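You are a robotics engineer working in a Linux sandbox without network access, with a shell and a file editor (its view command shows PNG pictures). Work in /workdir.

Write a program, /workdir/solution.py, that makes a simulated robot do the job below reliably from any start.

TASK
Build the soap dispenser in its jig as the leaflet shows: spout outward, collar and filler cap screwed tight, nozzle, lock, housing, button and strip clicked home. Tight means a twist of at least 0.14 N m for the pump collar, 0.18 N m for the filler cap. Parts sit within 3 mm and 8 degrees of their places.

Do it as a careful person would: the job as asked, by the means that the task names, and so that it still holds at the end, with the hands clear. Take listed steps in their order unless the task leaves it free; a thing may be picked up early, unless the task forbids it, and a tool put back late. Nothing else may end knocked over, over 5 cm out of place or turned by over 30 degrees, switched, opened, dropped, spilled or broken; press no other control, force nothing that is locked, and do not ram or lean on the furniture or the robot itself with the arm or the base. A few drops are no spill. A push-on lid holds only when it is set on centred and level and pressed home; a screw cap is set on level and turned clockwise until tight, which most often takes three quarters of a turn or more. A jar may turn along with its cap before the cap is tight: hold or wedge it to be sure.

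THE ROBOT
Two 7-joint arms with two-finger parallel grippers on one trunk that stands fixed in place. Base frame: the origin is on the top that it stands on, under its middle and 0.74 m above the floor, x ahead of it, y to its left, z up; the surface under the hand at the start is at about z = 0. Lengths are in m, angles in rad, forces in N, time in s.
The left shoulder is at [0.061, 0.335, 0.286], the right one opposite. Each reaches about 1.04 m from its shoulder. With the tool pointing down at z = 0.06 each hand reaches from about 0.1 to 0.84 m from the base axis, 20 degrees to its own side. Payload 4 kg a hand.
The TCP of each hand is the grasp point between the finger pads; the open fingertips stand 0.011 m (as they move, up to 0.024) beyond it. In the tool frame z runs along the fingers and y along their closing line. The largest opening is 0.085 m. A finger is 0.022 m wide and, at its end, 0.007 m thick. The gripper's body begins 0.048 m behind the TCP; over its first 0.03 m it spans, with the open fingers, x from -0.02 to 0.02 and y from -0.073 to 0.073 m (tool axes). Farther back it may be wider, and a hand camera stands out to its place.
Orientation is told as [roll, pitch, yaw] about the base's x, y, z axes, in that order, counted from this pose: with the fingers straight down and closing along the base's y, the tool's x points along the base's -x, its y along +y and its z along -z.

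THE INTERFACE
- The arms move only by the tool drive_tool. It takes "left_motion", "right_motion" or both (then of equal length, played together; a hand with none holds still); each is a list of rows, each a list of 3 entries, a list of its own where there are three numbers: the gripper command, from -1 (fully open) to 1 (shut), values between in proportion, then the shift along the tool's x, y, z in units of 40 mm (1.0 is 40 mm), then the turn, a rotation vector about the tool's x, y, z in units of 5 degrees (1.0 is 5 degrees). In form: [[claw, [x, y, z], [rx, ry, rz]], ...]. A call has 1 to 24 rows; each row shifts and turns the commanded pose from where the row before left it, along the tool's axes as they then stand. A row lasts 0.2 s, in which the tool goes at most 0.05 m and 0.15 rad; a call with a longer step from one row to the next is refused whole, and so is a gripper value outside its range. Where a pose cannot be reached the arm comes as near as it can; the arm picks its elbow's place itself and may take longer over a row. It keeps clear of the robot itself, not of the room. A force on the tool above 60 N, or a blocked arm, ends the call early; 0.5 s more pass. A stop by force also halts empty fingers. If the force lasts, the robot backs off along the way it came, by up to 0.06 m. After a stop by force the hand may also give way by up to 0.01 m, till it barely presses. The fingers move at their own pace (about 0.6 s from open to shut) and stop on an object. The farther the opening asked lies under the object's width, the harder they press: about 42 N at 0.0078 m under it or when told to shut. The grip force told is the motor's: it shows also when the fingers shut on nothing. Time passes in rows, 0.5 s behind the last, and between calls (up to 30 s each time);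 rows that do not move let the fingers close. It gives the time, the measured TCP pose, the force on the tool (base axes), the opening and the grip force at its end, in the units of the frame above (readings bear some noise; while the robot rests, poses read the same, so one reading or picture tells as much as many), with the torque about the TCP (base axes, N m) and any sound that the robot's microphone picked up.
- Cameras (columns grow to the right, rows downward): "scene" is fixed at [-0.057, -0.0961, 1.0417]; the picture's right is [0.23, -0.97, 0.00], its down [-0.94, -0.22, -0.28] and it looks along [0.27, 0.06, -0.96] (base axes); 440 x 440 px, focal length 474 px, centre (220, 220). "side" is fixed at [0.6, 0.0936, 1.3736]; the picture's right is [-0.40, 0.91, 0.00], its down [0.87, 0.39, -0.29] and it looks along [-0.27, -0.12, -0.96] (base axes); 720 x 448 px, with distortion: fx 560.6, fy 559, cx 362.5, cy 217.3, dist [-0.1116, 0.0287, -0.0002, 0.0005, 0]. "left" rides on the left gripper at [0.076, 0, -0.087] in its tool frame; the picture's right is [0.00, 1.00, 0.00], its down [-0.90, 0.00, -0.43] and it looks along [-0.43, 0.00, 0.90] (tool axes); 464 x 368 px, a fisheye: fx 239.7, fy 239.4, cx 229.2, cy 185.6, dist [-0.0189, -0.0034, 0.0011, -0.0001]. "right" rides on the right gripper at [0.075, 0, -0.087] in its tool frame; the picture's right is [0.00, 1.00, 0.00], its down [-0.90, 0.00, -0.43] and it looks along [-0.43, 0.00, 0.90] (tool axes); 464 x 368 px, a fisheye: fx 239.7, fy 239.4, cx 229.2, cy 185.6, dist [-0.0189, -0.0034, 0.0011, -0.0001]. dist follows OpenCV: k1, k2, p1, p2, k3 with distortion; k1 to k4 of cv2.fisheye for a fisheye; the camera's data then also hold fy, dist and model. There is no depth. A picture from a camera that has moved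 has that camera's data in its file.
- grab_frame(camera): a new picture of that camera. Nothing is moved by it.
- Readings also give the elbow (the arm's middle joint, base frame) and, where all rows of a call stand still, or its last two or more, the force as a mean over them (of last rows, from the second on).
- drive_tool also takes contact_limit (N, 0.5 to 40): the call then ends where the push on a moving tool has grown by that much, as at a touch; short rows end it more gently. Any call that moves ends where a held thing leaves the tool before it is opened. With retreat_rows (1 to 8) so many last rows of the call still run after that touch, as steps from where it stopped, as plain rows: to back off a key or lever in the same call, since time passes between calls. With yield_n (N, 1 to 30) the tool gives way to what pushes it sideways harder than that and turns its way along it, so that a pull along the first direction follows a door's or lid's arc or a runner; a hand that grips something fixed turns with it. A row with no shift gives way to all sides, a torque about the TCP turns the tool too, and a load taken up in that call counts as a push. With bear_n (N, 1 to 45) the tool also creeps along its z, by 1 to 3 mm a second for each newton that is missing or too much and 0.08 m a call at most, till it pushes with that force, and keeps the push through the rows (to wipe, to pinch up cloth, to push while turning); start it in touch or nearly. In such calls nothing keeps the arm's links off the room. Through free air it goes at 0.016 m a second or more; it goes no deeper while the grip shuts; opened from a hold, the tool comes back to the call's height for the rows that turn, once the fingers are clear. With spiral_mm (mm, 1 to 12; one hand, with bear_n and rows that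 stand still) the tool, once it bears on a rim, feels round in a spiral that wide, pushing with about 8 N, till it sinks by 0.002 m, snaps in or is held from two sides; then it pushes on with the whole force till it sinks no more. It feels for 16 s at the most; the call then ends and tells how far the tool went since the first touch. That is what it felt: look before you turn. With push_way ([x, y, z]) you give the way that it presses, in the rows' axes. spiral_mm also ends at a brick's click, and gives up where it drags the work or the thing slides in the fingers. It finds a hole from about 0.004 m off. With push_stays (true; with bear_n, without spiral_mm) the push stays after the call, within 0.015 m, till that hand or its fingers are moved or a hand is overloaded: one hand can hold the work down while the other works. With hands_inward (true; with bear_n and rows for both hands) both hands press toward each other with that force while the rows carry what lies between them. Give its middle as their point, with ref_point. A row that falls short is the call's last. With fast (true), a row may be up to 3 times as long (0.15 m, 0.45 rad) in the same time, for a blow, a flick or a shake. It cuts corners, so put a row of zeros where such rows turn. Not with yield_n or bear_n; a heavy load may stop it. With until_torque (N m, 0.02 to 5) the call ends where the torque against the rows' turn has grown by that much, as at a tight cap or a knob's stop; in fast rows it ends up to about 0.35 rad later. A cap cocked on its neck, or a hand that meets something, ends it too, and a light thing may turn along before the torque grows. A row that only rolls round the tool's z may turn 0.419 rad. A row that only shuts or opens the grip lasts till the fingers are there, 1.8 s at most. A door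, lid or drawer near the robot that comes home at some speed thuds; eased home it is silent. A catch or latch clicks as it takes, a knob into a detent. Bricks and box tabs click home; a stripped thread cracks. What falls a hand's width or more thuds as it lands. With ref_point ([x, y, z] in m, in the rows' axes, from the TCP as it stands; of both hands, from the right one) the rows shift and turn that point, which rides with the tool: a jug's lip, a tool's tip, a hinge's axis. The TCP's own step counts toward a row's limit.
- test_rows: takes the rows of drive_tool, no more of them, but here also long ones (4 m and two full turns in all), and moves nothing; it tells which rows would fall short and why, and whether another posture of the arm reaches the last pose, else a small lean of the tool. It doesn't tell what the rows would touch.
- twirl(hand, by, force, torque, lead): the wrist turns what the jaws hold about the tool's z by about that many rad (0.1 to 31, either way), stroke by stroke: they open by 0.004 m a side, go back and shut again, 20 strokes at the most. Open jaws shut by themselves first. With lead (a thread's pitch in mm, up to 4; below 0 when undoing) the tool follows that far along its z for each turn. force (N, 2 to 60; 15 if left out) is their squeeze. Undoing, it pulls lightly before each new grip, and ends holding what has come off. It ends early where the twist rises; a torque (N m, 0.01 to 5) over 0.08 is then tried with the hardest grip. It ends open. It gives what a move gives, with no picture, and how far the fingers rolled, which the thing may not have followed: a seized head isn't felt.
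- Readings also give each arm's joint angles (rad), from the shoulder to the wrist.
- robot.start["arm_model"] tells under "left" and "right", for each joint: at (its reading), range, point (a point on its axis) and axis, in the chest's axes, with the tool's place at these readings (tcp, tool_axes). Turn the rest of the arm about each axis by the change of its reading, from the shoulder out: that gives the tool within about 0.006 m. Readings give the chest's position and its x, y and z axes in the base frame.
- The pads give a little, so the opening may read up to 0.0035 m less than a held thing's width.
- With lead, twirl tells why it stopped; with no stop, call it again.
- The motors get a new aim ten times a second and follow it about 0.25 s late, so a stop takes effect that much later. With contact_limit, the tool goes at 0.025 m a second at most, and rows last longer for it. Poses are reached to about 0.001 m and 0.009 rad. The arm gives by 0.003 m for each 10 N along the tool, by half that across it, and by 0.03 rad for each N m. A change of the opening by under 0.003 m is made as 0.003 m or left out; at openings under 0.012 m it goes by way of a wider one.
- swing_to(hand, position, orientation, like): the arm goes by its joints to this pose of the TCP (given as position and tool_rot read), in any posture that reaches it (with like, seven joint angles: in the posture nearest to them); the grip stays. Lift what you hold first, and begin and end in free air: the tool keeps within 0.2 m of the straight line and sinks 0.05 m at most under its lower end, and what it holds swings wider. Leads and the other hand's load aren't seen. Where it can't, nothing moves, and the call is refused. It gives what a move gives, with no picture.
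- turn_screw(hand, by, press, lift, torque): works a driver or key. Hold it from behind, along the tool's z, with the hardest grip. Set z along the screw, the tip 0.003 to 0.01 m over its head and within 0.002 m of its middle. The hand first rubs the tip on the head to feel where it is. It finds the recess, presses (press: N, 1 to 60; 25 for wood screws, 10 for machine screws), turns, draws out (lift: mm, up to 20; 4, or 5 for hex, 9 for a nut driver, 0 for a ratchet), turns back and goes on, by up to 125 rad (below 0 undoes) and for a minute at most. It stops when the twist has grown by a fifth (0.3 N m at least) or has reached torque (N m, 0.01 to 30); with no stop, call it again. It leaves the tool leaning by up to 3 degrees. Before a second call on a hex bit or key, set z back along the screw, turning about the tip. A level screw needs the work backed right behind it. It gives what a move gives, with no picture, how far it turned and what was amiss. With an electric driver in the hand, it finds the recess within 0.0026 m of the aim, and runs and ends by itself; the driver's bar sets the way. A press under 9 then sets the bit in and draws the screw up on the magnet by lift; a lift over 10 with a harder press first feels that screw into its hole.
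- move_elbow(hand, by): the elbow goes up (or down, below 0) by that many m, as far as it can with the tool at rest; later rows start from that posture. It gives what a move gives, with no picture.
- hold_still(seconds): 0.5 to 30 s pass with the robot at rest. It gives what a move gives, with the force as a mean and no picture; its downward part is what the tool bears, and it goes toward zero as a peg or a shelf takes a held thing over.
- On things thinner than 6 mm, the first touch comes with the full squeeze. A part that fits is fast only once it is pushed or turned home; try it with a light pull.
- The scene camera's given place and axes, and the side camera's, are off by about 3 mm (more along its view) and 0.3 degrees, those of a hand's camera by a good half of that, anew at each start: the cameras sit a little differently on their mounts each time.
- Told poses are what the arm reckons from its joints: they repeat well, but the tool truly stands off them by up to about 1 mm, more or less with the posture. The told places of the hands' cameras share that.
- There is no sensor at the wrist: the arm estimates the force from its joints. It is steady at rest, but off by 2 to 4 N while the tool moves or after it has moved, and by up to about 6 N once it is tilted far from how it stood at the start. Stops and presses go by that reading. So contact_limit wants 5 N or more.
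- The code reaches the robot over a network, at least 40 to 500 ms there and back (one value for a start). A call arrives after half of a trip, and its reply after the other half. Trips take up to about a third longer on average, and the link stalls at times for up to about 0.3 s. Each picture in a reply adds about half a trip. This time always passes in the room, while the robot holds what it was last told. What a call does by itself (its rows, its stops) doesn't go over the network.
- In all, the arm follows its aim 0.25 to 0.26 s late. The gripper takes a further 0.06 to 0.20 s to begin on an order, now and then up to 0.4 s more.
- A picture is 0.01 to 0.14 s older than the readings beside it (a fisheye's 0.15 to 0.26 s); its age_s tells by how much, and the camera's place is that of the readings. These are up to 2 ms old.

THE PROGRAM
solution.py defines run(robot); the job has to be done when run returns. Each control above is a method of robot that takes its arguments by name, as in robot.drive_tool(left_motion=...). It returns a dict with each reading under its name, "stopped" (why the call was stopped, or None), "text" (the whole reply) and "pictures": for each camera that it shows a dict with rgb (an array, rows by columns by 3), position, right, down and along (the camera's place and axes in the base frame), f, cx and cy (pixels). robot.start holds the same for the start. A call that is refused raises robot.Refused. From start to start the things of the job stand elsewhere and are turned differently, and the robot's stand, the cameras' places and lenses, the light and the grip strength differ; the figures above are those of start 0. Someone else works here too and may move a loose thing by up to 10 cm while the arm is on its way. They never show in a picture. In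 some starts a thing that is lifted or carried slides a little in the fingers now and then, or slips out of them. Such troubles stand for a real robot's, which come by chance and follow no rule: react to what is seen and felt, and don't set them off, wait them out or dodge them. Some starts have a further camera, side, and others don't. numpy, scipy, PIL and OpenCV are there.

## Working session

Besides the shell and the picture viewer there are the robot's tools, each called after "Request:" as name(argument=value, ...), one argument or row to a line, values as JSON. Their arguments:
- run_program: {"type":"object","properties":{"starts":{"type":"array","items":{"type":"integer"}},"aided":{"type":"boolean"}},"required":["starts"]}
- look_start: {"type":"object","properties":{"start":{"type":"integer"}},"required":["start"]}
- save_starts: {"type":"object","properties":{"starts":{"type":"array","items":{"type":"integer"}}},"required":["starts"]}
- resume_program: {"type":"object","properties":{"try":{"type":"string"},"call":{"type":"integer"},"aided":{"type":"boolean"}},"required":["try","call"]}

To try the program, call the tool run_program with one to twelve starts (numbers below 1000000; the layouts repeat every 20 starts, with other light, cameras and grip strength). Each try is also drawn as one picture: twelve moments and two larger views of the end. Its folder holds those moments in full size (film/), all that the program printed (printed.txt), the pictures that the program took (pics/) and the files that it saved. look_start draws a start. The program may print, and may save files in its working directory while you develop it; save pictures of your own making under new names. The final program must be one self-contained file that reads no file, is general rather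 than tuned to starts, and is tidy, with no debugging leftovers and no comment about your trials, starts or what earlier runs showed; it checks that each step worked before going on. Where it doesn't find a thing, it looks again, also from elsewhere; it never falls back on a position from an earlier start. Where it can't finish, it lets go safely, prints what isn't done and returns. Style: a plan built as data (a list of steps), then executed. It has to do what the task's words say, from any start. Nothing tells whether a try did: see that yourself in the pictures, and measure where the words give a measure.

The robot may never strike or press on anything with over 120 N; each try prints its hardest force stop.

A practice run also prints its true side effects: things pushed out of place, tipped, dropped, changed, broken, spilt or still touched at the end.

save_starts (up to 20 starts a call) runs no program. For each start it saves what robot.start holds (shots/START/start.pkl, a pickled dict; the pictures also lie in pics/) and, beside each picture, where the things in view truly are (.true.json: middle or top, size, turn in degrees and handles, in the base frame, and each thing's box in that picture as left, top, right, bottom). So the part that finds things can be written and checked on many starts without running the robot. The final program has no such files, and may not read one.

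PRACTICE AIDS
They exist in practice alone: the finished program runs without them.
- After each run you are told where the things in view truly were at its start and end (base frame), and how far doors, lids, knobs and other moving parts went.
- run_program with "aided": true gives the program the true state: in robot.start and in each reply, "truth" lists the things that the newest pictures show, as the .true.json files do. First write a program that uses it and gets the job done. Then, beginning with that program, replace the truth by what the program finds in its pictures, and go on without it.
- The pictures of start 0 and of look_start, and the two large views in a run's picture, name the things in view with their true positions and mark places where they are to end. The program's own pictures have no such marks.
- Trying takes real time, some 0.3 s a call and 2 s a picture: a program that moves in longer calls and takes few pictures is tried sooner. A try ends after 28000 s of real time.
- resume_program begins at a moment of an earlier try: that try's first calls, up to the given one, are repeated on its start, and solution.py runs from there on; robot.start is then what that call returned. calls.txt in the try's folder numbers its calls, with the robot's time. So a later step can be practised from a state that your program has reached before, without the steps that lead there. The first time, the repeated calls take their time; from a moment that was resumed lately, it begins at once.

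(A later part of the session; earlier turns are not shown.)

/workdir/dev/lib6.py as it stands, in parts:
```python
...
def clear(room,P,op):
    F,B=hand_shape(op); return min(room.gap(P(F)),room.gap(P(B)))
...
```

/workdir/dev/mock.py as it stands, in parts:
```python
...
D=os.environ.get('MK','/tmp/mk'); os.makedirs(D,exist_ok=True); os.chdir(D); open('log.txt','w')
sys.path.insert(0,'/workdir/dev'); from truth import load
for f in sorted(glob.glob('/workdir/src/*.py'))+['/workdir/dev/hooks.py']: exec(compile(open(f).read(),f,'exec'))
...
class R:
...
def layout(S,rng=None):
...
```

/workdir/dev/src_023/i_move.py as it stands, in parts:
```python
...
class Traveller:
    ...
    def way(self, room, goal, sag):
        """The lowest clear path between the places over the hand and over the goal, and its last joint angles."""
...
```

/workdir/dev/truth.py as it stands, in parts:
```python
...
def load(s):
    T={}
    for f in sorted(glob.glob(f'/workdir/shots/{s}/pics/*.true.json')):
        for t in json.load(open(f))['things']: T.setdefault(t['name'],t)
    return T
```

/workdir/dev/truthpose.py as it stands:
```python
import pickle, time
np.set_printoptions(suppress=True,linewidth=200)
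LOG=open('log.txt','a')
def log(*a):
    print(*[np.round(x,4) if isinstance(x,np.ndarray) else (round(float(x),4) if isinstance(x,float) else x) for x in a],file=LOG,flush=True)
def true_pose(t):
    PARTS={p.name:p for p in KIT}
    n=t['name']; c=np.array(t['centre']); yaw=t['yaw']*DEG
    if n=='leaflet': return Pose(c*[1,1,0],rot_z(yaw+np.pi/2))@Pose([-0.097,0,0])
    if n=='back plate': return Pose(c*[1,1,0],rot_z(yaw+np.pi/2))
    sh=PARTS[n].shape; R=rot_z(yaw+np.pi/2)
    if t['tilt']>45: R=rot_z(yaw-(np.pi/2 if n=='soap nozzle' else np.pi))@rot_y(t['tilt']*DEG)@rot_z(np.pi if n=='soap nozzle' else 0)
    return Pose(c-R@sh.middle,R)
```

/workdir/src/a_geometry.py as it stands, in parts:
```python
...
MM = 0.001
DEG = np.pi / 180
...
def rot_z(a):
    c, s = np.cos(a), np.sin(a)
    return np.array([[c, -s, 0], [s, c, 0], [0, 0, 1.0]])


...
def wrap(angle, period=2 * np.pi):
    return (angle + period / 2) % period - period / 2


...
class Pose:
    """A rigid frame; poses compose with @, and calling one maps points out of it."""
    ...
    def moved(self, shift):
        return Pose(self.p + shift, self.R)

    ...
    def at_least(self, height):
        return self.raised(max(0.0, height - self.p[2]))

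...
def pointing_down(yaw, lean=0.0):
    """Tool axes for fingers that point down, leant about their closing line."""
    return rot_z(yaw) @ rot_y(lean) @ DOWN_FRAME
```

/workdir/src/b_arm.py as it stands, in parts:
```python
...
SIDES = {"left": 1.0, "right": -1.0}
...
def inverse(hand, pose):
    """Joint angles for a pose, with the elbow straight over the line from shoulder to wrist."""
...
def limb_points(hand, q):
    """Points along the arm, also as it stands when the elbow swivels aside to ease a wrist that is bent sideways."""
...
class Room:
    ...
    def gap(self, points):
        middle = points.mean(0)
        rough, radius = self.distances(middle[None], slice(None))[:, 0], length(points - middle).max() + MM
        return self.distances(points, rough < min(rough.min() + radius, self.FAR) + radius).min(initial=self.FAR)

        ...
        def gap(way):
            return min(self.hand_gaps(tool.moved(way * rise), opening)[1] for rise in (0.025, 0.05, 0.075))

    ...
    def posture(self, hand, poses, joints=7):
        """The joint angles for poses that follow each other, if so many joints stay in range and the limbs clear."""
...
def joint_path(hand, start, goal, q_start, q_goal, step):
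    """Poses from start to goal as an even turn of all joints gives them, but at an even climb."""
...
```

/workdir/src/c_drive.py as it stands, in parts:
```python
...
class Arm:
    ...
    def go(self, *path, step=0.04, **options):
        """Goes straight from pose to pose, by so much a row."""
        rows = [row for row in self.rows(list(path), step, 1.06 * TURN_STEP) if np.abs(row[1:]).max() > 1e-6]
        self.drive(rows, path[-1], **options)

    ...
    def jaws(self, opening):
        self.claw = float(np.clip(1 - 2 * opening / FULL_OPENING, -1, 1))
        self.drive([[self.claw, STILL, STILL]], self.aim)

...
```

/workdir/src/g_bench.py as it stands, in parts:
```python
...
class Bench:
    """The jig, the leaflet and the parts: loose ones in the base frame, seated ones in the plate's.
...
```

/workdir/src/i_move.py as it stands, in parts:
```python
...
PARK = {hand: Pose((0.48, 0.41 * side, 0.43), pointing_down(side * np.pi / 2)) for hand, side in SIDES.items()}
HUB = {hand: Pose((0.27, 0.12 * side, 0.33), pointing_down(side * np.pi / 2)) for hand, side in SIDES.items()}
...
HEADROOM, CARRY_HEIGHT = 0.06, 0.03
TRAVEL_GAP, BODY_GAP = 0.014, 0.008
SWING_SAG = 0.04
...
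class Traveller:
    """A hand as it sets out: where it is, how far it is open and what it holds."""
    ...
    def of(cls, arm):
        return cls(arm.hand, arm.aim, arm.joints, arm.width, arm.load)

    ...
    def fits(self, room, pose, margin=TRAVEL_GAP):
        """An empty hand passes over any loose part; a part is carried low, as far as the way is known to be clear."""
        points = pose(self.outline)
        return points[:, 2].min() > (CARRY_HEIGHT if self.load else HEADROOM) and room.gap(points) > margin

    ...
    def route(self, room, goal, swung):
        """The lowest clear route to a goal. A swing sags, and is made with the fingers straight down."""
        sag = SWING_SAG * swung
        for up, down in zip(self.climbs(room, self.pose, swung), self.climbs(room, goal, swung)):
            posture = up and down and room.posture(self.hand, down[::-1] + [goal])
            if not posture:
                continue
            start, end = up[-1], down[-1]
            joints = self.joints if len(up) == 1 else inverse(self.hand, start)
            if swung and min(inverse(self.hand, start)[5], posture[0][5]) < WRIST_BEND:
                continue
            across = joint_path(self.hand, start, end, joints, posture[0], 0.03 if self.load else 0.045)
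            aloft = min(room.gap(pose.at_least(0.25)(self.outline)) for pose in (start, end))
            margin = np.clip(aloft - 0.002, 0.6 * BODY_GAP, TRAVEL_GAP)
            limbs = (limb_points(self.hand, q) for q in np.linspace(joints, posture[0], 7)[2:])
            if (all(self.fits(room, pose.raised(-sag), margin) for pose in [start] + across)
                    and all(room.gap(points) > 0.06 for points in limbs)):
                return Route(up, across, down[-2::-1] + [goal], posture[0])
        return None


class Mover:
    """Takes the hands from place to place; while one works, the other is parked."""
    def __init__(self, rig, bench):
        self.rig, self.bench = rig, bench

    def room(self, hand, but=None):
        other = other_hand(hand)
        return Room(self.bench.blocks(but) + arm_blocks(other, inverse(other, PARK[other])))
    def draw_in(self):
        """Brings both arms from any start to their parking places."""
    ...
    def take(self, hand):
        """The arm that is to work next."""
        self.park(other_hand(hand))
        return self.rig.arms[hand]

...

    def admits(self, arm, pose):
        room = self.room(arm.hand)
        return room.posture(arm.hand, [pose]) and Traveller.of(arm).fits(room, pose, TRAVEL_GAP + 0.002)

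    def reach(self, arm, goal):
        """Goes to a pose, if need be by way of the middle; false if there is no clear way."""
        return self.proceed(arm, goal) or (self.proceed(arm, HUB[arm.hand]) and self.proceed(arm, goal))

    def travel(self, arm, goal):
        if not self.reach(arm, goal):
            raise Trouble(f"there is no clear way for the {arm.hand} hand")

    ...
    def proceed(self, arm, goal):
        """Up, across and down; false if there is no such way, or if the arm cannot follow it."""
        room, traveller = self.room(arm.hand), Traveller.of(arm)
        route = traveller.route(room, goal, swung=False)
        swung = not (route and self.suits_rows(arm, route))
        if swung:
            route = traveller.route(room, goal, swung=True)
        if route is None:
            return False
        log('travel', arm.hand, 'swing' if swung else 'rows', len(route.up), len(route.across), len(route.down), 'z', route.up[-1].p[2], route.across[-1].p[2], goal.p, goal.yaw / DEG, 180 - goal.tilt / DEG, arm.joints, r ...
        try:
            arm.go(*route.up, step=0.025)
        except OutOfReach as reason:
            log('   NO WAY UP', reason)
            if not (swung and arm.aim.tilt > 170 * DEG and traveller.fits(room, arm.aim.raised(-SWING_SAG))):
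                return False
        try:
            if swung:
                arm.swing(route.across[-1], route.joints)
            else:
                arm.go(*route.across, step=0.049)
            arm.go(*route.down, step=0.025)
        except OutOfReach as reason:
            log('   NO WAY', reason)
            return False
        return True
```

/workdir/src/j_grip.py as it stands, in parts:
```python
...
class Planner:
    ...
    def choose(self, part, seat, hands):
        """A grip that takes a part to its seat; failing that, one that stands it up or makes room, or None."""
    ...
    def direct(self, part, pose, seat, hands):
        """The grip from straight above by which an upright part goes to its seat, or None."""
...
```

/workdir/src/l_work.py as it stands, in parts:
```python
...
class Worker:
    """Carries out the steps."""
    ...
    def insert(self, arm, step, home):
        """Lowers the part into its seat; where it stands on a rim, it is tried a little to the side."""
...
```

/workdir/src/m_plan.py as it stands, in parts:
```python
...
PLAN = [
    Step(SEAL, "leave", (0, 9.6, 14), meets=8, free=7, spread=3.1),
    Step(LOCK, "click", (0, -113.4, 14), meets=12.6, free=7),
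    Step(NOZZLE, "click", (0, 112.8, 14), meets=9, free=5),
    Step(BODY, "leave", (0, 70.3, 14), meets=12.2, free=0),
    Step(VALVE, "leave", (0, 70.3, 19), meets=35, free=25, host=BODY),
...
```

```bash
cd /workdir; export OMP_NUM_THREADS=1 OPENBLAS_NUM_THREADS=1; python3 - <<'E'
import sys; sys.path.insert(0,'/workdir/dev'); from ed import *
sub('i_move','''        self.rig, self.bench = rig, bench

    def room(''','''        self.rig, self.bench = rig, bench
        self.trails = {hand: [] for hand in SIDES}

    def room(''')
sub('i_move','''        return self.proceed(arm, goal) or (self.proceed(arm, HUB[arm.hand]) and self.proceed(arm, goal))
''','''        return self.proceed(arm, goal) or (self.get_out(arm) and self.proceed(arm, goal))

    def get_out(self, arm):
        """Goes to the middle; from a tight corner, first back the way it came or with the wrist rolled another way."""
        hand, high = arm.hand, arm.aim.at_least(0.2)
        rolls = [Pose(high.p, rot_z(turn * DEG) @ high.R) for turn in (45, -45, 90, -90, 135, -135, 180)]
        stops = iter(self.trails[hand][:-5:-1] + rolls)
        while not self.proceed(arm, HUB[hand]):
            if not any(self.admits(arm, stop, BODY_GAP) and self.proceed(arm, stop) for stop in stops):
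                return False
        return True
''')
sub('i_move','''    def admits(self, arm, pose):
        room = self.room(arm.hand)
        return room.posture(arm.hand, [pose]) and Traveller.of(arm).fits(room, pose, TRAVEL_GAP + 0.002)''','''    def admits(self, arm, pose, margin=TRAVEL_GAP + 0.002):
        room = self.room(arm.hand)
        return room.posture(arm.hand, [pose]) and Traveller.of(arm).fits(room, pose, margin)''')
sub('i_move','''        try:
            arm.go(*route.up, step=0.025)
''','''        self.trails[arm.hand].append(route.up[-1])
        try:
            arm.go(*route.up, step=0.025)
''')
E
cat > /tmp/d3.py <<'E'
import sys; a=sys.argv[1:]; sys.argv=sys.argv[:1]; __name__='x'
exec(open('/workdir/dev/mock.py').read())
from collections import Counter
rng=np.random.default_rng(int(a[0])); C=Counter(); t0=time.time()
_p=Mover.proceed; N=[0]
def pr(s,arm,g):
    ok=_p(s,arm,g); N[0]+=ok; return ok
Mover.proceed=pr
while time.time()-t0<200:
    w=Worker(R(0)); B=w.bench; m=w.mover; m.draw_in()
    jx=rng.choice([0.266,0.316,0.366,0.416]); jy=rng.choice([-0.07,-0.02,0.03,0.08,0.13]); B.board=B.plate=Pose((jx,jy,0))
    B.leaflet=Pose((jx+rng.uniform(0.12,0.19),jy+rng.uniform(-0.1,0.1),0),rot_z(rng.uniform(-0.2,0.05)))
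    hand=rng.choice(['left','right']); arm=m.take(hand); n=0; goal=rng.integers(1,5)
    while n<goal:
        pose=Pose((rng.uniform(-0.05,0.1),SIDES[hand]*rng.uniform(0.05,0.3),rng.uniform(0.08,0.19)),pointing_down(rng.uniform(-np.pi,np.pi),rng.choice([0,0,0,25,-30,45])*DEG))
        if m.admits(arm,pose) and m.proceed(arm,pose): n+=1; arm.jaws(rng.choice([0.02,0.05,0.085]))
    at=arm.aim; N[0]=0; ok=m.get_out(arm); C[ok,N[0]]+=1
    if not ok: print(hand,at.p,round(at.yaw/DEG),round(180-at.tilt/DEG),arm.width,N)
print(C)
E
MK=/tmp/mk1 python3 /tmp/d3.py 1 > /tmp/o1.txt 2>&1 & MK=/tmp/mk2 python3 /tmp/d3.py 2 > /tmp/o2.txt 2>&1; wait; tail -n 12 /tmp/o1.txt /tmp/o2.txt
```

```text
==> /tmp/o1.txt <==
left [0.01306368 0.14861936 0.14772779] -29 25 0.02 [1]
left [-0.04707469  0.17479112  0.15111969] 163 25 0.02 [2]
left [-0.01288522  0.1269865   0.11953959] -134 0 0.02 [1]
left [-0.02118069  0.1393215   0.18846656] -48 0 0.02 [8]
left [-0.01713867  0.15262883  0.1501814 ] -172 0 0.085 [8]
right [-0.02496981 -0.18117555  0.18813308] 21 0 0.05 [7]
Counter({(True, 1): 139, (True, 2): 33, (True, 3): 13, (True, 4): 7, (False, 1): 2, (False, 8): 2, (False, 2): 1, (False, 7): 1})

==> /tmp/o2.txt <==
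left [-0.01351697  0.14384546  0.15726406] 157 0 0.05 [9]
left [0.0010814  0.15212064 0.15652239] -160 0 0.05 [6]
left [0.0560652  0.11044377 0.18285006] -69 0 0.02 [2]
right [-0.0467468  -0.23691072  0.18989213] 72 0 0.02 [7]
right [-0.01256048 -0.12076667  0.11222725] 11 30 0.02 [3]
left [-0.01795912  0.14788553  0.18684006] -49 0 0.05 [8]
left [-0.03080255  0.15648006  0.18341473] 159 0 0.05 [7]
left [-0.0143069   0.13809239  0.18932332] -54 0 0.05 [3]
left [-0.02749944  0.17266646  0.17602885] -42 0 0.02 [7]
left [0.02767898 0.13392115 0.1820988 ] -36 0 0.085 [2]
right [ 0.04886223 -0.11403627  0.11448415] 68 0 0.085 [1]
Counter({(True, 1): 143, (True, 2): 39, (True, 3): 15, (True, 4): 5, (False, 3): 3, (False, 7): 3, (False, 9): 2, (False, 2): 2, (False, 6): 1, (False, 8): 1, (True, 5): 1, (False, 1): 1})
```

```bash
cd /workdir; export OMP_NUM_THREADS=1 OPENBLAS_NUM_THREADS=1; python3 - <<'E'
import sys; sys.path.insert(0,'/workdir/dev'); from ed import *
cut('i_move','    def admits(','    def reach(','''    def admits(self, arm, pose):
        """Whether a hand has room at a pose, and a way from there to the middle."""
        room = self.room(arm.hand)
        there = Traveller(arm.hand, pose, inverse(arm.hand, pose), arm.width, arm.load)
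        return (room.posture(arm.hand, [pose]) and there.fits(room, pose, TRAVEL_GAP + 0.002)
                and any(there.route(room, HUB[arm.hand], swung) for swung in (True, False)))

''')
cut('i_move','    def get_out(','    def travel(','''    def get_out(self, arm):
        """Goes to the middle; from a tight corner, first back the way it came or with the wrist rolled another way."""
        high, room, traveller = arm.aim.at_least(0.2), self.room(arm.hand), Traveller.of(arm)
        rolls = [Pose(high.p, rot_z(turn * DEG) @ high.R) for turn in (45, -45, 90, -90, 135, -135, 180)]
        stops = (stop for stop in self.trails[arm.hand][:-7:-1] + rolls if traveller.fits(room, stop, LEAST_GAP))
        while not self.proceed(arm, HUB[arm.hand]):
            if not any(self.proceed(arm, stop) for stop in stops):
                return False
        return True

''')
sub('i_move','TRAVEL_GAP, BODY_GAP = 0.014, 0.008','TRAVEL_GAP, BODY_GAP, LEAST_GAP = 0.014, 0.008, 0.0048')
sub('i_move','0.6 * BODY_GAP','LEAST_GAP')
E
sed -n '/def admits/,/def travel/p' src/i_move.py
python3 - <<'E'
s=open('/tmp/d3.py').read()
s=s.replace("if m.admits(arm,pose) and","if m.room(hand).posture(hand,[pose]) and Traveller.of(arm).fits(m.room(hand),pose,0.016) and")
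s=s.replace("rng.choice([0.02,0.05,0.085])","rng.choice([0.02,0.05])")
open('/tmp/d3.py','w').write(s)
E
MK=/tmp/mk1 python3 /tmp/d3.py 1 > /tmp/o1.txt 2>&1 & MK=/tmp/mk2 python3 /tmp/d3.py 2 > /tmp/o2.txt 2>&1; wait; tail -n 12 /tmp/o1.txt /tmp/o2.txt
```

```text
    def admits(self, arm, pose):
        """Whether a hand has room at a pose, and a way from there to the middle."""
        room = self.room(arm.hand)
        there = Traveller(arm.hand, pose, inverse(arm.hand, pose), arm.width, arm.load)
        return (room.posture(arm.hand, [pose]) and there.fits(room, pose, TRAVEL_GAP + 0.002)
                and any(there.route(room, HUB[arm.hand], swung) for swung in (True, False)))

    def reach(self, arm, goal):
        """Goes to a pose, if need be by way of the middle; false if there is no clear way."""
        return self.proceed(arm, goal) or (self.get_out(arm) and self.proceed(arm, goal))

    def get_out(self, arm):
        """Goes to the middle; from a tight corner, first back the way it came or with the wrist rolled another way."""
        high, room, traveller = arm.aim.at_least(0.2), self.room(arm.hand), Traveller.of(arm)
        rolls = [Pose(high.p, rot_z(turn * DEG) @ high.R) for turn in (45, -45, 90, -90, 135, -135, 180)]
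        stops = (stop for stop in self.trails[arm.hand][:-7:-1] + rolls if traveller.fits(room, stop, LEAST_GAP))
        while not self.proceed(arm, HUB[arm.hand]):
            if not any(self.proceed(arm, stop) for stop in stops):
                return False
        return True

    def travel(self, arm, goal):
==> /tmp/o1.txt <==
left [0.01306368 0.14861936 0.14772779] -29 25 0.02 [1]
left [-0.04707469  0.17479112  0.15111969] 163 25 0.02 [2]
left [-0.03233472  0.26090353  0.18245497] 101 30 0.02 [3]
right [-0.02496981 -0.18117555  0.18813308] 21 0 0.05 [7]
Counter({(True, 1): 149, (True, 2): 38, (True, 3): 9, (True, 4): 6, (False, 1): 1, (False, 2): 1, (False, 3): 1, (False, 7): 1})

==> /tmp/o2.txt <==
left [0.01104341 0.12120106 0.17366397] -134 0 0.02 [3]
left [-0.01351697  0.14384546  0.15726406] 157 0 0.02 [9]
left [0.0010814  0.15212064 0.15652239] -160 0 0.05 [6]
left [0.0560652  0.11044377 0.18285006] -69 0 0.02 [3]
right [-0.0467468  -0.23691072  0.18989213] 72 0 0.02 [7]
right [-0.01256048 -0.12076667  0.11222725] 11 30 0.02 [3]
left [-0.01795912  0.14788553  0.18684006] -49 0 0.05 [8]
left [-0.03080255  0.15648006  0.18341473] 159 0 0.02 [7]
right [-0.04384955 -0.19818944  0.18527863] -63 0 0.05 [5]
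left [-0.0143069   0.13809239  0.18932332] -54 0 0.02 [6]
Counter({(True, 1): 135, (True, 2): 31, (True, 3): 14, (True, 4): 4, (False, 3): 3, (False, 6): 2, (False, 7): 2, (False, 9): 1, (False, 8): 1, (False, 5): 1, (True, 5): 1, (True, 6): 1})
```

```bash
cd /workdir; export OMP_NUM_THREADS=1 OPENBLAS_NUM_THREADS=1; python3 - <<'E'
s=open('/tmp/d3.py').read()
s=s.replace("ok=_p(s,arm,g); N[0]+=ok; return ok","a0=arm.aim; ok=_p(s,arm,g); N[0]+=ok; H.append('  %s %s y%.0f l%.0f -> %s y%.0f l%.0f w %.2f'%(ok,a0.p.round(3),a0.yaw/DEG,180-a0.tilt/DEG,g.p.round(3),g.yaw/DEG,180-g.tilt/DEG,arm.width)); return ok")
s=s.replace("N=[0]","N=[0]; H=[]").replace("w=Worker(R(0));","H.clear(); w=Worker(R(0));").replace("at=arm.aim;","H[:]=[h for h in H if 'True' in h]+['--']; at=arm.aim;")
s=s.replace("arm.width,N)","arm.width,N,'\\n'+'\\n'.join(H[:14]))").replace("<200","<100")
open('/tmp/d4.py','w').write(s)
E
MK=/tmp/mk1 python3 /tmp/d4.py 1 > /tmp/o1.txt 2>&1 & MK=/tmp/mk2 python3 /tmp/d4.py 2 > /tmp/o2.txt 2>&1; wait; cat /tmp/o1.txt /tmp/o2.txt | head -n 80
```

```text
left [0.01306368 0.14861936 0.14772779] -29 25 0.02 [1] 
  True [0.48 0.41 0.43] y90 l0 -> [0.089 0.124 0.133] y37 l0 w 0.09
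  True [0.089 0.124 0.133] y37 l0 -> [0.083 0.131 0.174] y56 l0 w 0.05
  True [0.083 0.131 0.174] y56 l0 -> [0.059 0.173 0.131] y19 l30 w 0.05
  True [0.059 0.173 0.131] y19 l30 -> [0.013 0.149 0.148] y-29 l25 w 0.02
--
  False [0.013 0.149 0.148] y-29 l25 -> [0.27 0.12 0.33] y90 l0 w 0.02
  True [0.013 0.149 0.148] y-29 l25 -> [-0.044  0.138  0.131] y19 l0 w 0.02
  False [-0.044  0.138  0.131] y19 l0 -> [0.27 0.12 0.33] y90 l0 w 0.02
  False [-0.044  0.138  0.131] y19 l0 -> [0.083 0.131 0.174] y56 l0 w 0.02
  False [-0.044  0.138  0.131] y19 l0 -> [0.089 0.124 0.133] y37 l0 w 0.02
  False [-0.044  0.138  0.131] y19 l0 -> [0.48 0.41 0.43] y90 l0 w 0.02
  False [-0.044  0.138  0.131] y19 l0 -> [0.013 0.149 0.2  ] y16 l25 w 0.02
  False [-0.044  0.138  0.131] y19 l0 -> [0.013 0.149 0.2  ] y61 l25 w 0.02
  False [-0.044  0.138  0.131] y19 l0 -> [0.013 0.149 0.2  ] y106 l25 w 0.02
left [-0.04707469  0.17479112  0.15111969] 163 25 0.02 [2] 
  True [0.48 0.41 0.43] y90 l0 -> [0.068 0.165 0.141] y15 l30 w 0.09
  True [0.068 0.165 0.141] y15 l30 -> [-0.047  0.175  0.151] y163 l25 w 0.02
--
  False [-0.047  0.175  0.151] y163 l25 -> [0.27 0.12 0.33] y90 l0 w 0.02
  True [-0.047  0.175  0.151] y163 l25 -> [-0.037  0.137  0.141] y15 l0 w 0.02
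  False [-0.037  0.137  0.141] y15 l0 -> [0.27 0.12 0.33] y90 l0 w 0.02
  False [-0.037  0.137  0.141] y15 l0 -> [0.48 0.41 0.43] y90 l0 w 0.02
  False [-0.037  0.137  0.141] y15 l0 -> [-0.047  0.175  0.2  ] y-152 l25 w 0.02
  False [-0.037  0.137  0.141] y15 l0 -> [-0.047  0.175  0.2  ] y118 l25 w 0.02
  False [-0.037  0.137  0.141] y15 l0 -> [-0.047  0.175  0.2  ] y73 l25 w 0.02
  False [-0.037  0.137  0.141] y15 l0 -> [-0.047  0.175  0.2  ] y28 l25 w 0.02
  True [-0.037  0.137  0.141] y15 l0 -> [-0.047  0.175  0.2  ] y-17 l25 w 0.02
  False [-0.047  0.175  0.2  ] y-17 l25 -> [0.27 0.12 0.33] y90 l0 w 0.02
left [-0.03233472  0.26090353  0.18245497] 101 30 0.02 [3] 
  True [0.48 0.41 0.43] y90 l0 -> [-0.008  0.15   0.182] y-147 l0 w 0.09
  True [-0.008  0.15   0.182] y-147 l0 -> [-0.032  0.261  0.182] y101 l30 w 0.05
--
  False [-0.032  0.261  0.182] y101 l30 -> [0.27 0.12 0.33] y90 l0 w 0.02
  True [-0.032  0.261  0.182] y101 l30 -> [-0.008  0.15   0.182] y-147 l0 w 0.02
  False [-0.008  0.15   0.182] y-147 l0 -> [0.27 0.12 0.33] y90 l0 w 0.02
  False [-0.008  0.15   0.182] y-147 l0 -> [0.48 0.41 0.43] y90 l0 w 0.02
  True [-0.008  0.15   0.182] y-147 l0 -> [-0.032  0.261  0.2  ] y56 l30 w 0.02
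  False [-0.032  0.261  0.2  ] y56 l30 -> [0.27 0.12 0.33] y90 l0 w 0.02
  True [-0.032  0.261  0.2  ] y56 l30 -> [-0.032  0.261  0.2  ] y11 l30 w 0.02
  False [-0.032  0.261  0.2  ] y11 l30 -> [0.27 0.12 0.33] y90 l0 w 0.02
  False [-0.032  0.261  0.2  ] y11 l30 -> [-0.032  0.261  0.2  ] y-34 l30 w 0.02
Counter({(True, 1): 84, (True, 2): 23, (True, 3): 3, (True, 4): 3, (False, 1): 1, (False, 2): 1, (False, 3): 1})
left [0.01104341 0.12120106 0.17366397] -134 0 0.02 [3] 
  True [0.48 0.41 0.43] y90 l0 -> [0.007 0.167 0.165] y-22 l30 w 0.09
  True [0.007 0.167 0.165] y-22 l30 -> [0.011 0.121 0.174] y-134 l0 w 0.05
--
  False [0.011 0.121 0.174] y-134 l0 -> [0.27 0.12 0.33] y90 l0 w 0.02
  True [0.011 0.121 0.174] y-134 l0 -> [-0.044  0.187  0.165] y-22 l0 w 0.02
  False [-0.044  0.187  0.165] y-22 l0 -> [0.27 0.12 0.33] y90 l0 w 0.02
  False [-0.044  0.187  0.165] y-22 l0 -> [0.48 0.41 0.43] y90 l0 w 0.02
  False [-0.044  0.187  0.165] y-22 l0 -> [0.011 0.121 0.2  ] y-89 l0 w 0.02
  False [-0.044  0.187  0.165] y-22 l0 -> [0.011 0.121 0.2  ] y-179 l0 w 0.02
  True [-0.044  0.187  0.165] y-22 l0 -> [0.011 0.121 0.2  ] y-44 l0 w 0.02
  False [0.011 0.121 0.2  ] y-44 l0 -> [0.27 0.12 0.33] y90 l0 w 0.02
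  False [0.011 0.121 0.2  ] y-44 l0 -> [0.011 0.121 0.2  ] y136 l0 w 0.02
  True [0.011 0.121 0.2  ] y-44 l0 -> [0.011 0.121 0.2  ] y1 l0 w 0.02
  False [0.011 0.121 0.2  ] y1 l0 -> [0.27 0.12 0.33] y90 l0 w 0.02
left [-0.01351697  0.14384546  0.15726406] 157 0 0.02 [9] 
  True [0.48 0.41 0.43] y90 l0 -> [0.022 0.14  0.158] y143 l0 w 0.09
  True [0.022 0.14  0.158] y143 l0 -> [-0.048  0.171  0.149] y155 l0 w 0.05
  True [-0.048  0.171  0.149] y155 l0 -> [0.004 0.215 0.125] y23 l30 w 0.05
  True [0.004 0.215 0.125] y23 l30 -> [-0.014  0.144  0.157] y157 l0 w 0.02
--
  False [-0.014  0.144  0.157] y157 l0 -> [0.27 0.12 0.33] y90 l0 w 0.02
  True [-0.014  0.144  0.157] y157 l0 -> [-0.095  0.172  0.125] y23 l0 w 0.02
  False [-0.095  0.172  0.125] y23 l0 -> [0.27 0.12 0.33] y90 l0 w 0.02
  True [-0.095  0.172  0.125] y23 l0 -> [-0.048  0.171  0.149] y155 l0 w 0.02
  False [-0.048  0.171  0.149] y155 l0 -> [0.27 0.12 0.33] y90 l0 w 0.02
  True [-0.048  0.171  0.149] y155 l0 -> [0.022 0.14  0.158] y143 l0 w 0.02
  False [0.022 0.14  0.158] y143 l0 -> [0.27 0.12 0.33] y90 l0 w 0.02
  False [0.022 0.14  0.158] y143 l0 -> [0.48 0.41 0.43] y90 l0 w 0.02
  True [0.022 0.14  0.158] y143 l0 -> [-0.014  0.144  0.2  ] y-158 l0 w 0.02
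left [0.0010814  0.15212064 0.15652239] -160 0 0.05 [6] 
  True [0.48 0.41 0.43] y90 l0 -> [0.001 0.152 0.157] y-160 l0 w 0.09
--
  False [0.001 0.152 0.157] y-160 l0 -> [0.27 0.12 0.33] y90 l0 w 0.05
  False [0.001 0.152 0.157] y-160 l0 -> [0.48 0.41 0.43] y90 l0 w 0.05
  False [0.001 0.152 0.157] y-160 l0 -> [0.001 0.152 0.2  ] y-115 l0 w 0.05
  True [0.001 0.152 0.157] y-160 l0 -> [0.001 0.152 0.2  ] y155 l0 w 0.05
```

```bash
cd /workdir; export OMP_NUM_THREADS=1 OPENBLAS_NUM_THREADS=1; cat > /tmp/d5.py <<'E'
exec(open('/workdir/dev/case.py').read())
B=Bench(); B.board=B.plate=Pose((0.366,0.03,0)); room=Mover(FakeRig,B).room('left')
pose=Pose((0.0010814,0.15212064,0.15652239),pointing_down(-160*DEG)); P=PARK['left']
for w in (0.085,0.05):
  for a,b in ((P,pose),(pose,P),(pose,HUB['left']),(HUB['left'],pose)):
    t=Traveller('left',a,inverse('left',a),w); r=t.route(room,b,True); print(w,a.p,r and (r.up[-1].p,r.across[-1].p))
    print([round(room.gap(p(t.outline))/MM) for p in joint_path('left',a,b,inverse('left',a),inverse('left',b),0.045)],[round(room.gap(limb_points('left',q))/MM) for q in np.linspace(inverse('left',a),inverse('left',b),7)])
E
python3 /tmp/d5.py
```

```text
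0.085 [0.48 0.41 0.43] (array([0.48, 0.41, 0.43]), array([0.  , 0.15, 0.31]))
[120, 120, 120, 120, 120, 120, 120, 120, 120, 120, 120, 120, 120, 104, 74, 46, 20, 12, 16, 7, 25, 47] [120, 120, 120, 120, 120, 69, 120]
0.085 [0.   0.15 0.16] None
[25, 7, 16, 12, 20, 46, 74, 104, 120, 120, 120, 120, 120, 120, 120, 120, 120, 120, 120, 120, 120, 120] [120, 69, 120, 120, 120, 120, 120]
0.085 [0.   0.15 0.16] None
[32, 20, 10, 4, 10, 20, 33, 47, 63, 82, 102, 120, 120, 120, 120] [120, 89, 81, 109, 120, 120, 120]
0.085 [0.27 0.12 0.33] (array([0.27, 0.12, 0.33]), array([0.  , 0.15, 0.31]))
[120, 120, 120, 102, 82, 63, 47, 33, 20, 10, 4, 10, 20, 32, 47] [120, 120, 120, 109, 81, 89, 120]
0.05 [0.48 0.41 0.43] (array([0.48, 0.41, 0.43]), array([0.  , 0.15, 0.31]))
[120, 120, 120, 120, 120, 120, 120, 120, 120, 120, 120, 120, 120, 104, 74, 46, 20, 12, 16, 7, 26, 48] [120, 120, 120, 120, 120, 69, 120]
0.05 [0.   0.15 0.16] None
[26, 7, 16, 12, 20, 46, 74, 104, 120, 120, 120, 120, 120, 120, 120, 120, 120, 120, 120, 120, 120, 120] [120, 69, 120, 120, 120, 120, 120]
0.05 [0.   0.15 0.16] None
[33, 21, 12, 5, 10, 20, 33, 47, 64, 82, 103, 120, 120, 120, 120] [120, 89, 81, 109, 120, 120, 120]
0.05 [0.27 0.12 0.33] (array([0.27, 0.12, 0.33]), array([0.  , 0.15, 0.25]))
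[120, 120, 120, 103, 82, 64, 47, 33, 20, 10, 5, 12, 21, 33, 48] [120, 120, 120, 109, 81, 89, 120]
```

```bash
cd /workdir; export OMP_NUM_THREADS=1 OPENBLAS_NUM_THREADS=1; python3 - <<'E'
import sys; sys.path.insert(0,'/workdir/dev'); from ed import *
sub('i_move','''            joints = self.joints if len(up) == 1 else inverse(self.hand, start)
''','''            joints = inverse(self.hand, start) + (swivel if len(up) == 1 else 0)
''')
sub('i_move','''        sag = SWING_SAG * swung
''','''        sag, swivel = SWING_SAG * swung, wrap(self.joints - inverse(self.hand, self.pose))
''')
sub('i_move','self.trails[arm.hand].append(route.up[-1])','self.trails[arm.hand].append(arm.aim)')
E
sed -i 's/<100/<200/' /tmp/d4.py
MK=/tmp/mk1 python3 /tmp/d4.py 1 > /tmp/o1.txt 2>&1 & MK=/tmp/mk2 python3 /tmp/d4.py 2 > /tmp/o2.txt 2>&1; wait; cat /tmp/o1.txt /tmp/o2.txt | head -n 80
```

```text
Counter({(True, 1): 146, (True, 2): 39, (True, 3): 9, (True, 4): 4})
Counter({(True, 1): 159, (True, 2): 43, (True, 3): 15, (True, 4): 3, (True, 5): 2})
```

```bash
cd /workdir/runs; for s in 201 206 209; do echo == $s; grep -B22 "tank it does not go" 028_start$s/log.txt | grep -v travel | cut -c1-230 | head -n 14; done; echo; grep -B4 -A4 "cannot get at" 028_start208/log.txt | cut -c1-200; echo; grep -E "TROUBLE|examine|search|pick|inspect" 028_start204/log.txt | head -n 24 | cut -c1-200
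```

```text
== 201
1057/134/2019 inspect soap tank [1.22 1.  ] 
1057/134/2019 pick soap tank right  [ 0.486 -0.258  0.045] 171.4577 0.0 0.0659 0.0499
1063/134/2036    width 0.05 0.0499 35.1 [-0.376  0.014  0.157]
1065/135/2037    held [-0.661 -0.179  0.849] sup 0.5756 
1071/136/2048    beside 0.5536 [-0.64  1.11  0.06] 
1071/136/2048    plate [ 0.626 -0.162  0.108] 0.1809 sup 0.5623 718
1077/137/2053    plate [-0.223 -0.251  0.398] -0.7879 sup 0.4251 434
1077/137/2053    again [-0.771 -0.248  0.   ] pose [ 0.066 -0.097  0.271] 
1087/137/2064       17:17.8[0.2,-0.1](-1,0,0) 15:15.0[-0.2,-0.6](-1,-1,1) 13:13.3[0.4,-0.1](-0,-1,0) 11:11.3[0.1,-0.1](-0,-1,0) 9:9.2[0.0,-0.1](0,-1,1) 7:7.2[-0.2,-0.2](0,-1,0) 5:5.1[-0.1,-0.1](1,-1,1) 3:3.4[0.0,-0.4](-0,-0,2) 1:3
1092/137/2070       4:3.6[0.0,-0.4](0,-1,0) 2:3.2[0.1,-0.2](-1,-1,4) 0:2.8[0.2,0.0](-2,-1,8) 
1097/137/2075       4:3.4[-0.2,0.2](-0,1,-1) 2:3.2[-0.2,0.3](-1,2,4) -0:2.9[0.0,0.6](-2,1,8) 
1101/137/2080       4:3.3[-0.3,-0.4](-1,-0,1) 2:3.0[-0.2,-0.1](-2,0,4) 
1106/137/2085       4:3.7[0.4,0.2](2,1,0) 2:3.4[0.4,0.3](2,1,4) -0:3.1[0.6,0.3](1,1,7) 
1110/137/2090       4:3.2[-0.4,-0.5](-2,-0,3) 2:2.9[-0.4,-0.2](-2,-0,7) 
== 206
776/94/1432 inspect soap tank [1.23 1.01] 
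776/94/1432 pick soap tank right  [ 0.345 -0.347  0.045] 67.9326 0.0 0.0659 0.0499
781/94/1438    width 0.0499 0.0499 37.3 [ 0.038 -0.113  0.557]
783/95/1439    held [-1.16  0.99  0.85] sup 0.5571 
789/96/1454    beside 0.303 [ 0.971 -0.255 -0.038] 
789/96/1454    plate [-0.97  1.23  0.17] -0.2058 sup 0.6142 873
795/97/1460    plate [0.692 0.029 0.717] 0.0052 sup 0.5313 419
795/97/1460    again [0.811 0.029 0.   ] pose [-0.398  0.026  0.028] 
800/97/1465       17:17.6[-0.1,0.0](1,-1,1) 15:15.2[0.5,0.3](2,-0,2) 13:13.4[0.5,-0.3](2,-1,1) 11:12.4[0.6,-0.5](2,-3,5) 
804/97/1470       13:14.1[0.3,-0.4](2,-2,3) 11:12.8[0.6,-1.2](3,-5,6) 
812/97/1478       14:13.3[0.5,-0.3](2,1,1) 12:12.0[0.3,-0.5](3,1,1) 10:9.2[0.5,0.0](3,0,2) 8:7.3[0.4,-0.1](3,0,1) 6:6.2[0.6,0.2](3,1,4) 4:5.9[0.5,0.4](4,0,9) 
816/97/1482       7:6.3[0.4,-0.7](2,-2,2) 5:5.9[0.3,-0.4](2,-3,7) 
821/97/1488       7:7.1[1.1,-0.8](4,-3,2) 5:6.2[1.6,-0.9](4,-4,5) 3:5.7[1.6,-0.5](3,-4,10) 
826/97/1494       7:6.1[-0.3,-2.0](2,-6,2) 5:5.7[-0.2,-1.7](1,-6,6) 3:5.1[-0.1,-1.3](-0,-4,10) 
== 209
844/102/1510 inspect soap tank [1.3  1.12] 
844/102/1510 pick soap tank left  [ 0.234 -0.281  0.045] 128.6462 0.0 0.0659 0.0499
849/102/1516    width 0.05 0.0499 33.3 [-0.496 -0.143  0.657]
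851/103/1517    held [-1.07 -0.17  1.5 ] sup 0.5978 
858/104/1524    beside 0.5912 [-0.338 -0.282 -0.283] 
858/104/1524    plate [ 0.587 -0.179  0.575] -0.2936 sup 0.7105 723
864/105/1529    plate [-0.028  0.247 -0.176] -0.1427 sup 0.5753 403
864/105/1529    again [0.057 0.246 0.   ] pose [0.238 0.217 0.623] 
874/105/1540       17:18.8[0.2,-0.0](1,-0,-2) 15:16.2[0.1,0.4](1,0,-1) 13:14.5[0.3,-0.0](2,0,-1) 11:11.8[0.4,-0.0](2,1,0) 9:10.3[0.4,-0.1](-1,1,-0) 7:8.2[0.3,-0.0](1,-0,-3) 5:5.6[0.3,-0.0](2,-0,-2) 3:4.6[0.5,0.3](2,1,1) 1:4.2[0.5,
879/105/1546       5:5.2[0.2,0.1](1,-0,-2) 3:4.6[0.2,0.1](1,1,1) 1:4.3[0.3,-0.3](0,3,6) 
884/105/1551       5:5.4[0.5,0.6](2,3,-1) 3:4.5[0.6,0.7](2,3,2) 1:4.2[0.6,0.9](2,5,6) 
889/105/1556       5:5.3[-0.2,-0.2](1,3,-2) 3:4.4[0.0,0.2](1,3,1) 1:4.1[0.1,0.3](1,4,5) 
894/105/1562       5:4.5[0.5,0.6](3,-0,-4) 3:4.1[0.6,0.3](3,4,1) 1:4.0[0.7,0.5](4,5,5) 
898/105/1566       5:4.5[-0.3,0.2](1,-0,-2) 3:4.2[-0.3,0.1](0,1,2) 

288/39/538 travel left swing 1 12 5 z 0.43 0.1798 [0.118 0.241 0.18 ] -0.0 25.0 [-0.2   0.28 -0.01  1.13  0.    1.73  1.76] [ 0.53 -0.13  0.    2.45  0.    0.82  2.61]
293/40/545 travel left rows 1 1 1 z 0.1798 0.1798 [0.118 0.241 0.18 ] -0.0 25.0 [ 0.47  0.03  0.04  2.44 -0.2   1.08  2.85] [ 0.44  0.03  0.    2.44 -0.2   1.08  2.84]
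296/41/548 travel left rows 1 1 1 z 0.1798 0.1798 [0.118 0.241 0.18 ] -0.0 25.0 [ 0.47  0.03  0.04  2.44 -0.2   1.08  2.85] [ 0.44  0.03  0.    2.44 -0.2   1.08  2.84]
298/42/550 examine pump body 3 [0.078 0.241 0.02 ] [1.41 1.37 1.16 1.13] 
298/42/550 TROUBLE pump body the fingers cannot get at it
300/42/553 travel left swing 5 12 1 z 0.1793 0.43 [0.48 0.41 0.43] 90.0 0.0 [ 0.47  0.03  0.04  2.44 -0.2   1.08  2.85] [-0.19  0.28  0.    1.13  0.    1.73  1.76]
302/42/561 travel right swing 1 20 5 z 0.4302 0.115 [0.098 0.205 0.1  ] -60.0 25.0 [-0.23  0.28 -0.05  1.13  0.01  1.73  1.74] [1.39 0.58 0.   1.73 0.   0.83 0.71]
307/43/570 travel right rows 1 1 1 z 0.0998 0.0998 [0.098 0.205 0.1  ] -60.0 25.0 [ 1.08  0.65 -0.36  1.86 -0.23  0.35  0.97] [ 1.33  0.62  0.    1.87 -0.75  0.44  1.42]
310/44/572 travel right rows 1 1 1 z 0.0998 0.0998 [0.098 0.205 0.1  ] -60.0 25.0 [ 1.08  0.65 -0.36  1.86 -0.23  0.35  0.97] [ 1.33  0.62  0.    1.87 -0.75  0.44  1.42]

78/19/181 inspect tank seal [1.5] 
78/19/181 pick tank seal left  [0.154 0.012 0.03 ] 135.0 0.0 0.0384 0.0224
96/21/202 TROUBLE tank seal it slipped in the fingers
103/22/213 search tank seal 1 missing ['tank seal']
111/24/234 search tank seal 2 missing ['tank seal']
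133/29/292 examine tank seal 5 [0.416 0.093 0.015] [1.    0.999 0.998 0.996] 
166/37/360 search tank seal 8 missing ['tank seal']
196/45/420 search tank seal 8 missing ['tank seal']
226/53/480 search tank seal 8 missing ['tank seal']
226/53/480 TROUBLE tank seal it is nowhere to be seen
236/55/506 search tank seal 2 missing ['tank seal']
258/60/564 examine tank seal 5 [0.416 0.093 0.015] [1.04 1.04 0.99 0.98] 
271/63/615 inspect lock barrel [1.04 0.86 0.8 ] 
271/63/615 pick lock barrel left moving [ 0.382 -0.114  0.028] 63.1089 20.0 0.0357 0.0197
278/63/633 TROUBLE lock barrel the fingers did not close on it as expected
291/65/683 inspect lock barrel [1.1  0.87 0.73] 
291/65/683 pick lock barrel left moving [ 0.351 -0.173  0.028] 79.0935 20.0 0.0357 0.0197
316/66/726 inspect lock barrel [1.28 0.29 0.13] 
316/66/726 pick lock barrel left  [ 0.529 -0.041  0.047] 90.0 0.0 0.0357 0.0197
362/72/791 inspect soap nozzle [1.51 1.13 0.93 0.7  0.66 0.62] 
362/72/791 pick soap nozzle left moving [0.548 0.272 0.025] 135.599 0.0001 0.0424 0.0264
389/73/824 inspect soap nozzle [1.46 1.06 0.96 0.74 0.6  0.59] 
389/73/824 pick soap nozzle left moving [0.555 0.314 0.027] 120.5696 20.0 0.0424 0.0264
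415/74/869 inspect soap nozzle [1.61 0.88 0.86 0.82 0.34 0.09] 
```

```bash
cd /workdir/runs; sed -n '/^2[6-9][0-9]\//p;/^3[0-9][0-9]\//p' 028_start208/log.txt | grep -vE "plate|host|again|beside" | cut -c1-170 | sed -n '8,50p'
```

```text
287/39/523 travel right swing 1 24 1 z 0.16 0.43 [ 0.48 -0.41  0.43] -90.0 0.0 [ 0.9   0.39  0.04  1.88 -0.02  0.86 -2.43] [-0.19  0.28  0.    1.13  0.    1.73  1.76]
288/39/538 travel left swing 1 12 5 z 0.43 0.1798 [0.118 0.241 0.18 ] -0.0 25.0 [-0.2   0.28 -0.01  1.13  0.    1.73  1.76] [ 0.53 -0.13  0.    2.45  0.    0.82  2.61]
293/40/545 travel left rows 1 1 1 z 0.1798 0.1798 [0.118 0.241 0.18 ] -0.0 25.0 [ 0.47  0.03  0.04  2.44 -0.2   1.08  2.85] [ 0.44  0.03  0.    2.44 -0.2   1.08  2.84]
296/41/548 travel left rows 1 1 1 z 0.1798 0.1798 [0.118 0.241 0.18 ] -0.0 25.0 [ 0.47  0.03  0.04  2.44 -0.2   1.08  2.85] [ 0.44  0.03  0.    2.44 -0.2   1.08  2.84]
298/42/550 examine pump body 3 [0.078 0.241 0.02 ] [1.41 1.37 1.16 1.13] 
298/42/550 TROUBLE pump body the fingers cannot get at it
300/42/553 travel left swing 5 12 1 z 0.1793 0.43 [0.48 0.41 0.43] 90.0 0.0 [ 0.47  0.03  0.04  2.44 -0.2   1.08  2.85] [-0.19  0.28  0.    1.13  0.    1.73  1.76]
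302/42/561 travel right swing 1 20 5 z 0.4302 0.115 [0.098 0.205 0.1  ] -60.0 25.0 [-0.23  0.28 -0.05  1.13  0.01  1.73  1.74] [1.39 0.58 0.   1.73 0.   0.83 0.71]
307/43/570 travel right rows 1 1 1 z 0.0998 0.0998 [0.098 0.205 0.1  ] -60.0 25.0 [ 1.08  0.65 -0.36  1.86 -0.23  0.35  0.97] [ 1.33  0.62  0.    1.87 -0.75  0.44  1.42]
310/44/572 travel right rows 1 1 1 z 0.0998 0.0998 [0.098 0.205 0.1  ] -60.0 25.0 [ 1.08  0.65 -0.36  1.86 -0.23  0.35  0.97] [ 1.33  0.62  0.    1.87 -0.75  0.44  1.42]
312/45/575 examine pump body 3 [0.078 0.24  0.02 ] [1.53 1.39 1.13 1.12] 
312/45/575 pick pump body right moving [0.098 0.24  0.023] -10.5245 55.0 0.0499 0.0339
313/45/580 travel right swing 5 7 5 z 0.13 0.13 [0.098 0.24  0.086] -10.5245 55.0 [ 1.08  0.65 -0.36  1.86 -0.23  0.35  0.97] [ 1.19  0.79  0.    1.26 -0.    1.1   1.76]
318/45/593    width 0.0338 0.0339 16.7 [ 0.709 -0.484 -0.172]
319/45/594 travel right swing 5 34 5 z 0.115 0.115 [ 0.43  -0.101  0.039] 90.0 55.0 [ 0.83  1.23 -0.48  1.24 -0.5   1.11  2.18] [ 0.55  0.53  0.    1.83  0.    0.78 -2.12
332/45/625       14:14.3[0.7,-0.2](-2,2,-1) 12:12.3[0.5,-0.3](-1,2,-1) 10:10.0[0.6,-0.2](-2,2,-1) 8:8.8[0.7,-0.3](-2,2,-1) 6:6.6[0.6,-0.5](-2,2,-1) 4:4.3[0.3,-0.5](-2,2,-
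335/45/629 travel right swing 5 28 1 z 0.13 0.13 [ 0.43  -0.121  0.1  ] -60.0 0.0 [ 1.05  1.09  0.29  1.23  0.34  1.6  -2.52] [0.51 0.49 0.   1.85 0.   0.81 1.58]
340/46/646 travel right swing 1 16 1 z 0.13 0.13 [ 0.43  -0.121  0.1  ] -180.0 0.0 [ 0.48  0.55 -0.04  1.88  0.04  0.72  1.55] [ 0.51  0.49  0.    1.85  0.    0.81 -0.51]
345/47/657 travel right swing 1 16 1 z 0.13 0.13 [ 0.43  -0.121  0.1  ] 60.0 0.0 [ 0.52  0.54  0.01  1.88 -0.01  0.71 -0.5 ] [ 0.51  0.49  0.    1.85  0.    0.81 -2.61]
350/48/667 examine pump body 3 [ 0.43  -0.121  0.02 ] [1.59 1.09 1.04 1.02] 
350/48/667 pick pump body right  [ 0.431 -0.122  0.039] -90.478 0.0 0.0499 0.0339
351/48/669 travel right swing 1 28 1 z 0.13 0.13 [ 0.431 -0.122  0.087] -90.478 0.0 [ 0.54  0.55  0.05  1.88 -0.04  0.72 -2.56] [ 0.51  0.49  0.    1.84 -0.    0.81  1.05
356/48/687    width 0.0338 0.0339 36.4 [ 0.318  0.121 -0.035]
358/49/688    held [-1.52 -0.4   0.35] sup 0.3799 
360/49/690 travel right rows 1 6 1 z 0.07 0.08 [0.415 0.012 0.08 ] -89.7581 0.0 [ 0.49  0.63 -0.03  1.91  0.03  0.61  1.03] [ 0.77  0.69  0.    1.66 -0.    0.79  0.81]
365/50/694 travel right rows 1 4 1 z 0.1 0.1 [0.317 0.053 0.072] -89.8966 0.0 [ 0.74  0.69 -0.03  1.65  0.03  0.8   0.79] [ 0.98  0.6   0.    1.75 -0.    0.78  0.59]
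379/51/711       15:15.1[0.3,-0.6](-1,2,-0) 12:11.9[0.3,-0.1](-1,2,-0) 9:9.3[0.8,0.2](-0,2,-0) 6:5.3[0.5,-0.1](-0,2,-0) 3:2.9[0.3,-0.2](-0,2,0) 0:-0.1[0.6,-0.2](-1,2,1) -
384/51/717 travel right rows 1 3 1 z 0.0922 0.16 [ 0.316 -0.02   0.16 ] -90.0 0.0 [ 0.95  0.62 -0.03  1.76  0.02  0.77  0.58] [0.88 0.4  0.   1.88 0.   0.86 0.69]
391/53/732    in place pump body 0.9557 474 
391/53/732 travel right swing 1 24 1 z 0.16 0.43 [ 0.48 -0.41  0.43] -90.0 0.0 [ 0.9   0.4   0.03  1.88 -0.01  0.86 -2.43] [-0.19  0.28  0.    1.13  0.    1.73  1.76]
392/53/747 travel left swing 1 10 1 z 0.43 0.13 [0.407 0.201 0.11 ] 90.0 0.0 [-0.19  0.28  0.01  1.13 -0.    1.73  1.76] [0.36 0.39 0.   2.02 0.   0.73 1.21]
396/54/753 inspect check valve [1.36] 
396/54/753 pick check valve left  [0.406 0.13  0.039] 90.0 0.0 0.0241 0.0081
398/54/755 travel left rows 1 2 1 z 0.11 0.0883 [0.406 0.13  0.088] 90.0 0.0 [ 0.32  0.43 -0.04  2.05  0.02  0.66  1.19] [ 0.52  0.53  0.    1.97 -0.    0.64  1.05]
```

```bash
cd /workdir; export OMP_NUM_THREADS=1 OPENBLAS_NUM_THREADS=1; cat > /tmp/d6.py <<'E'
import sys; a=sys.argv[1:]; sys.argv=sys.argv[:1]; __name__='x'
exec(open('/workdir/dev/mock.py').read())
rng=np.random.default_rng(0)
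for S in map(int,a):
    w=Worker(R(0)); B=w.bench; w.mover.draw_in(); B.board,B.leaflet,loose=layout(S); B.plate=B.board
    for i,st in enumerate(PLAN):
        B.loose={s.part:loose[s.part] for s in PLAN[i:] if s.part in loose}; B.seated={s.part:s.seat for s in PLAN[:i]}
        if st.part not in loose: continue
        seat=B.plate@st.seat; P=loose[st.part]
        if w.planner.direct(st.part,P,seat,SIDES): continue
        out=[]; t0=time.time()
        for k in range(6):
            m=P(st.part.shape.middle); d=np.r_[rng.normal(0,1.2,2)*MM,0]
            B.loose[st.part]=Pose(m+d,rot_z(rng.normal(0,3)*DEG))@P.moved(-m)
            g=w.planner.choose(st.part,seat,SIDES)
            out.append('NONE' if g is None else '%s%s%s%.0f'%(g.load.part.name.split()[1][:3]+':' if g.load.part is not st.part else '',g.hand[0],'' if g.landing else 'D',180-g.tool.tilt/DEG))
        print(S,st.part.name,P.p.round(3),out,'%.0f'%((time.time()-t0)/6),flush=True)
E
MK=/tmp/mk1 python3 /tmp/d6.py 0 1 2 3 4 5 6 7 8 9 > /tmp/o1.txt 2>&1 & MK=/tmp/mk2 python3 /tmp/d6.py 10 11 12 13 14 15 16 17 18 19 > /tmp/o2.txt 2>&1; wait; cat /tmp/o1.txt /tmp/o2.txt | tr -d "',"
```

```text
Still running in the background as job /tmp/bash_jobs.1000/cac0b9001a9b (pid 11178).
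```

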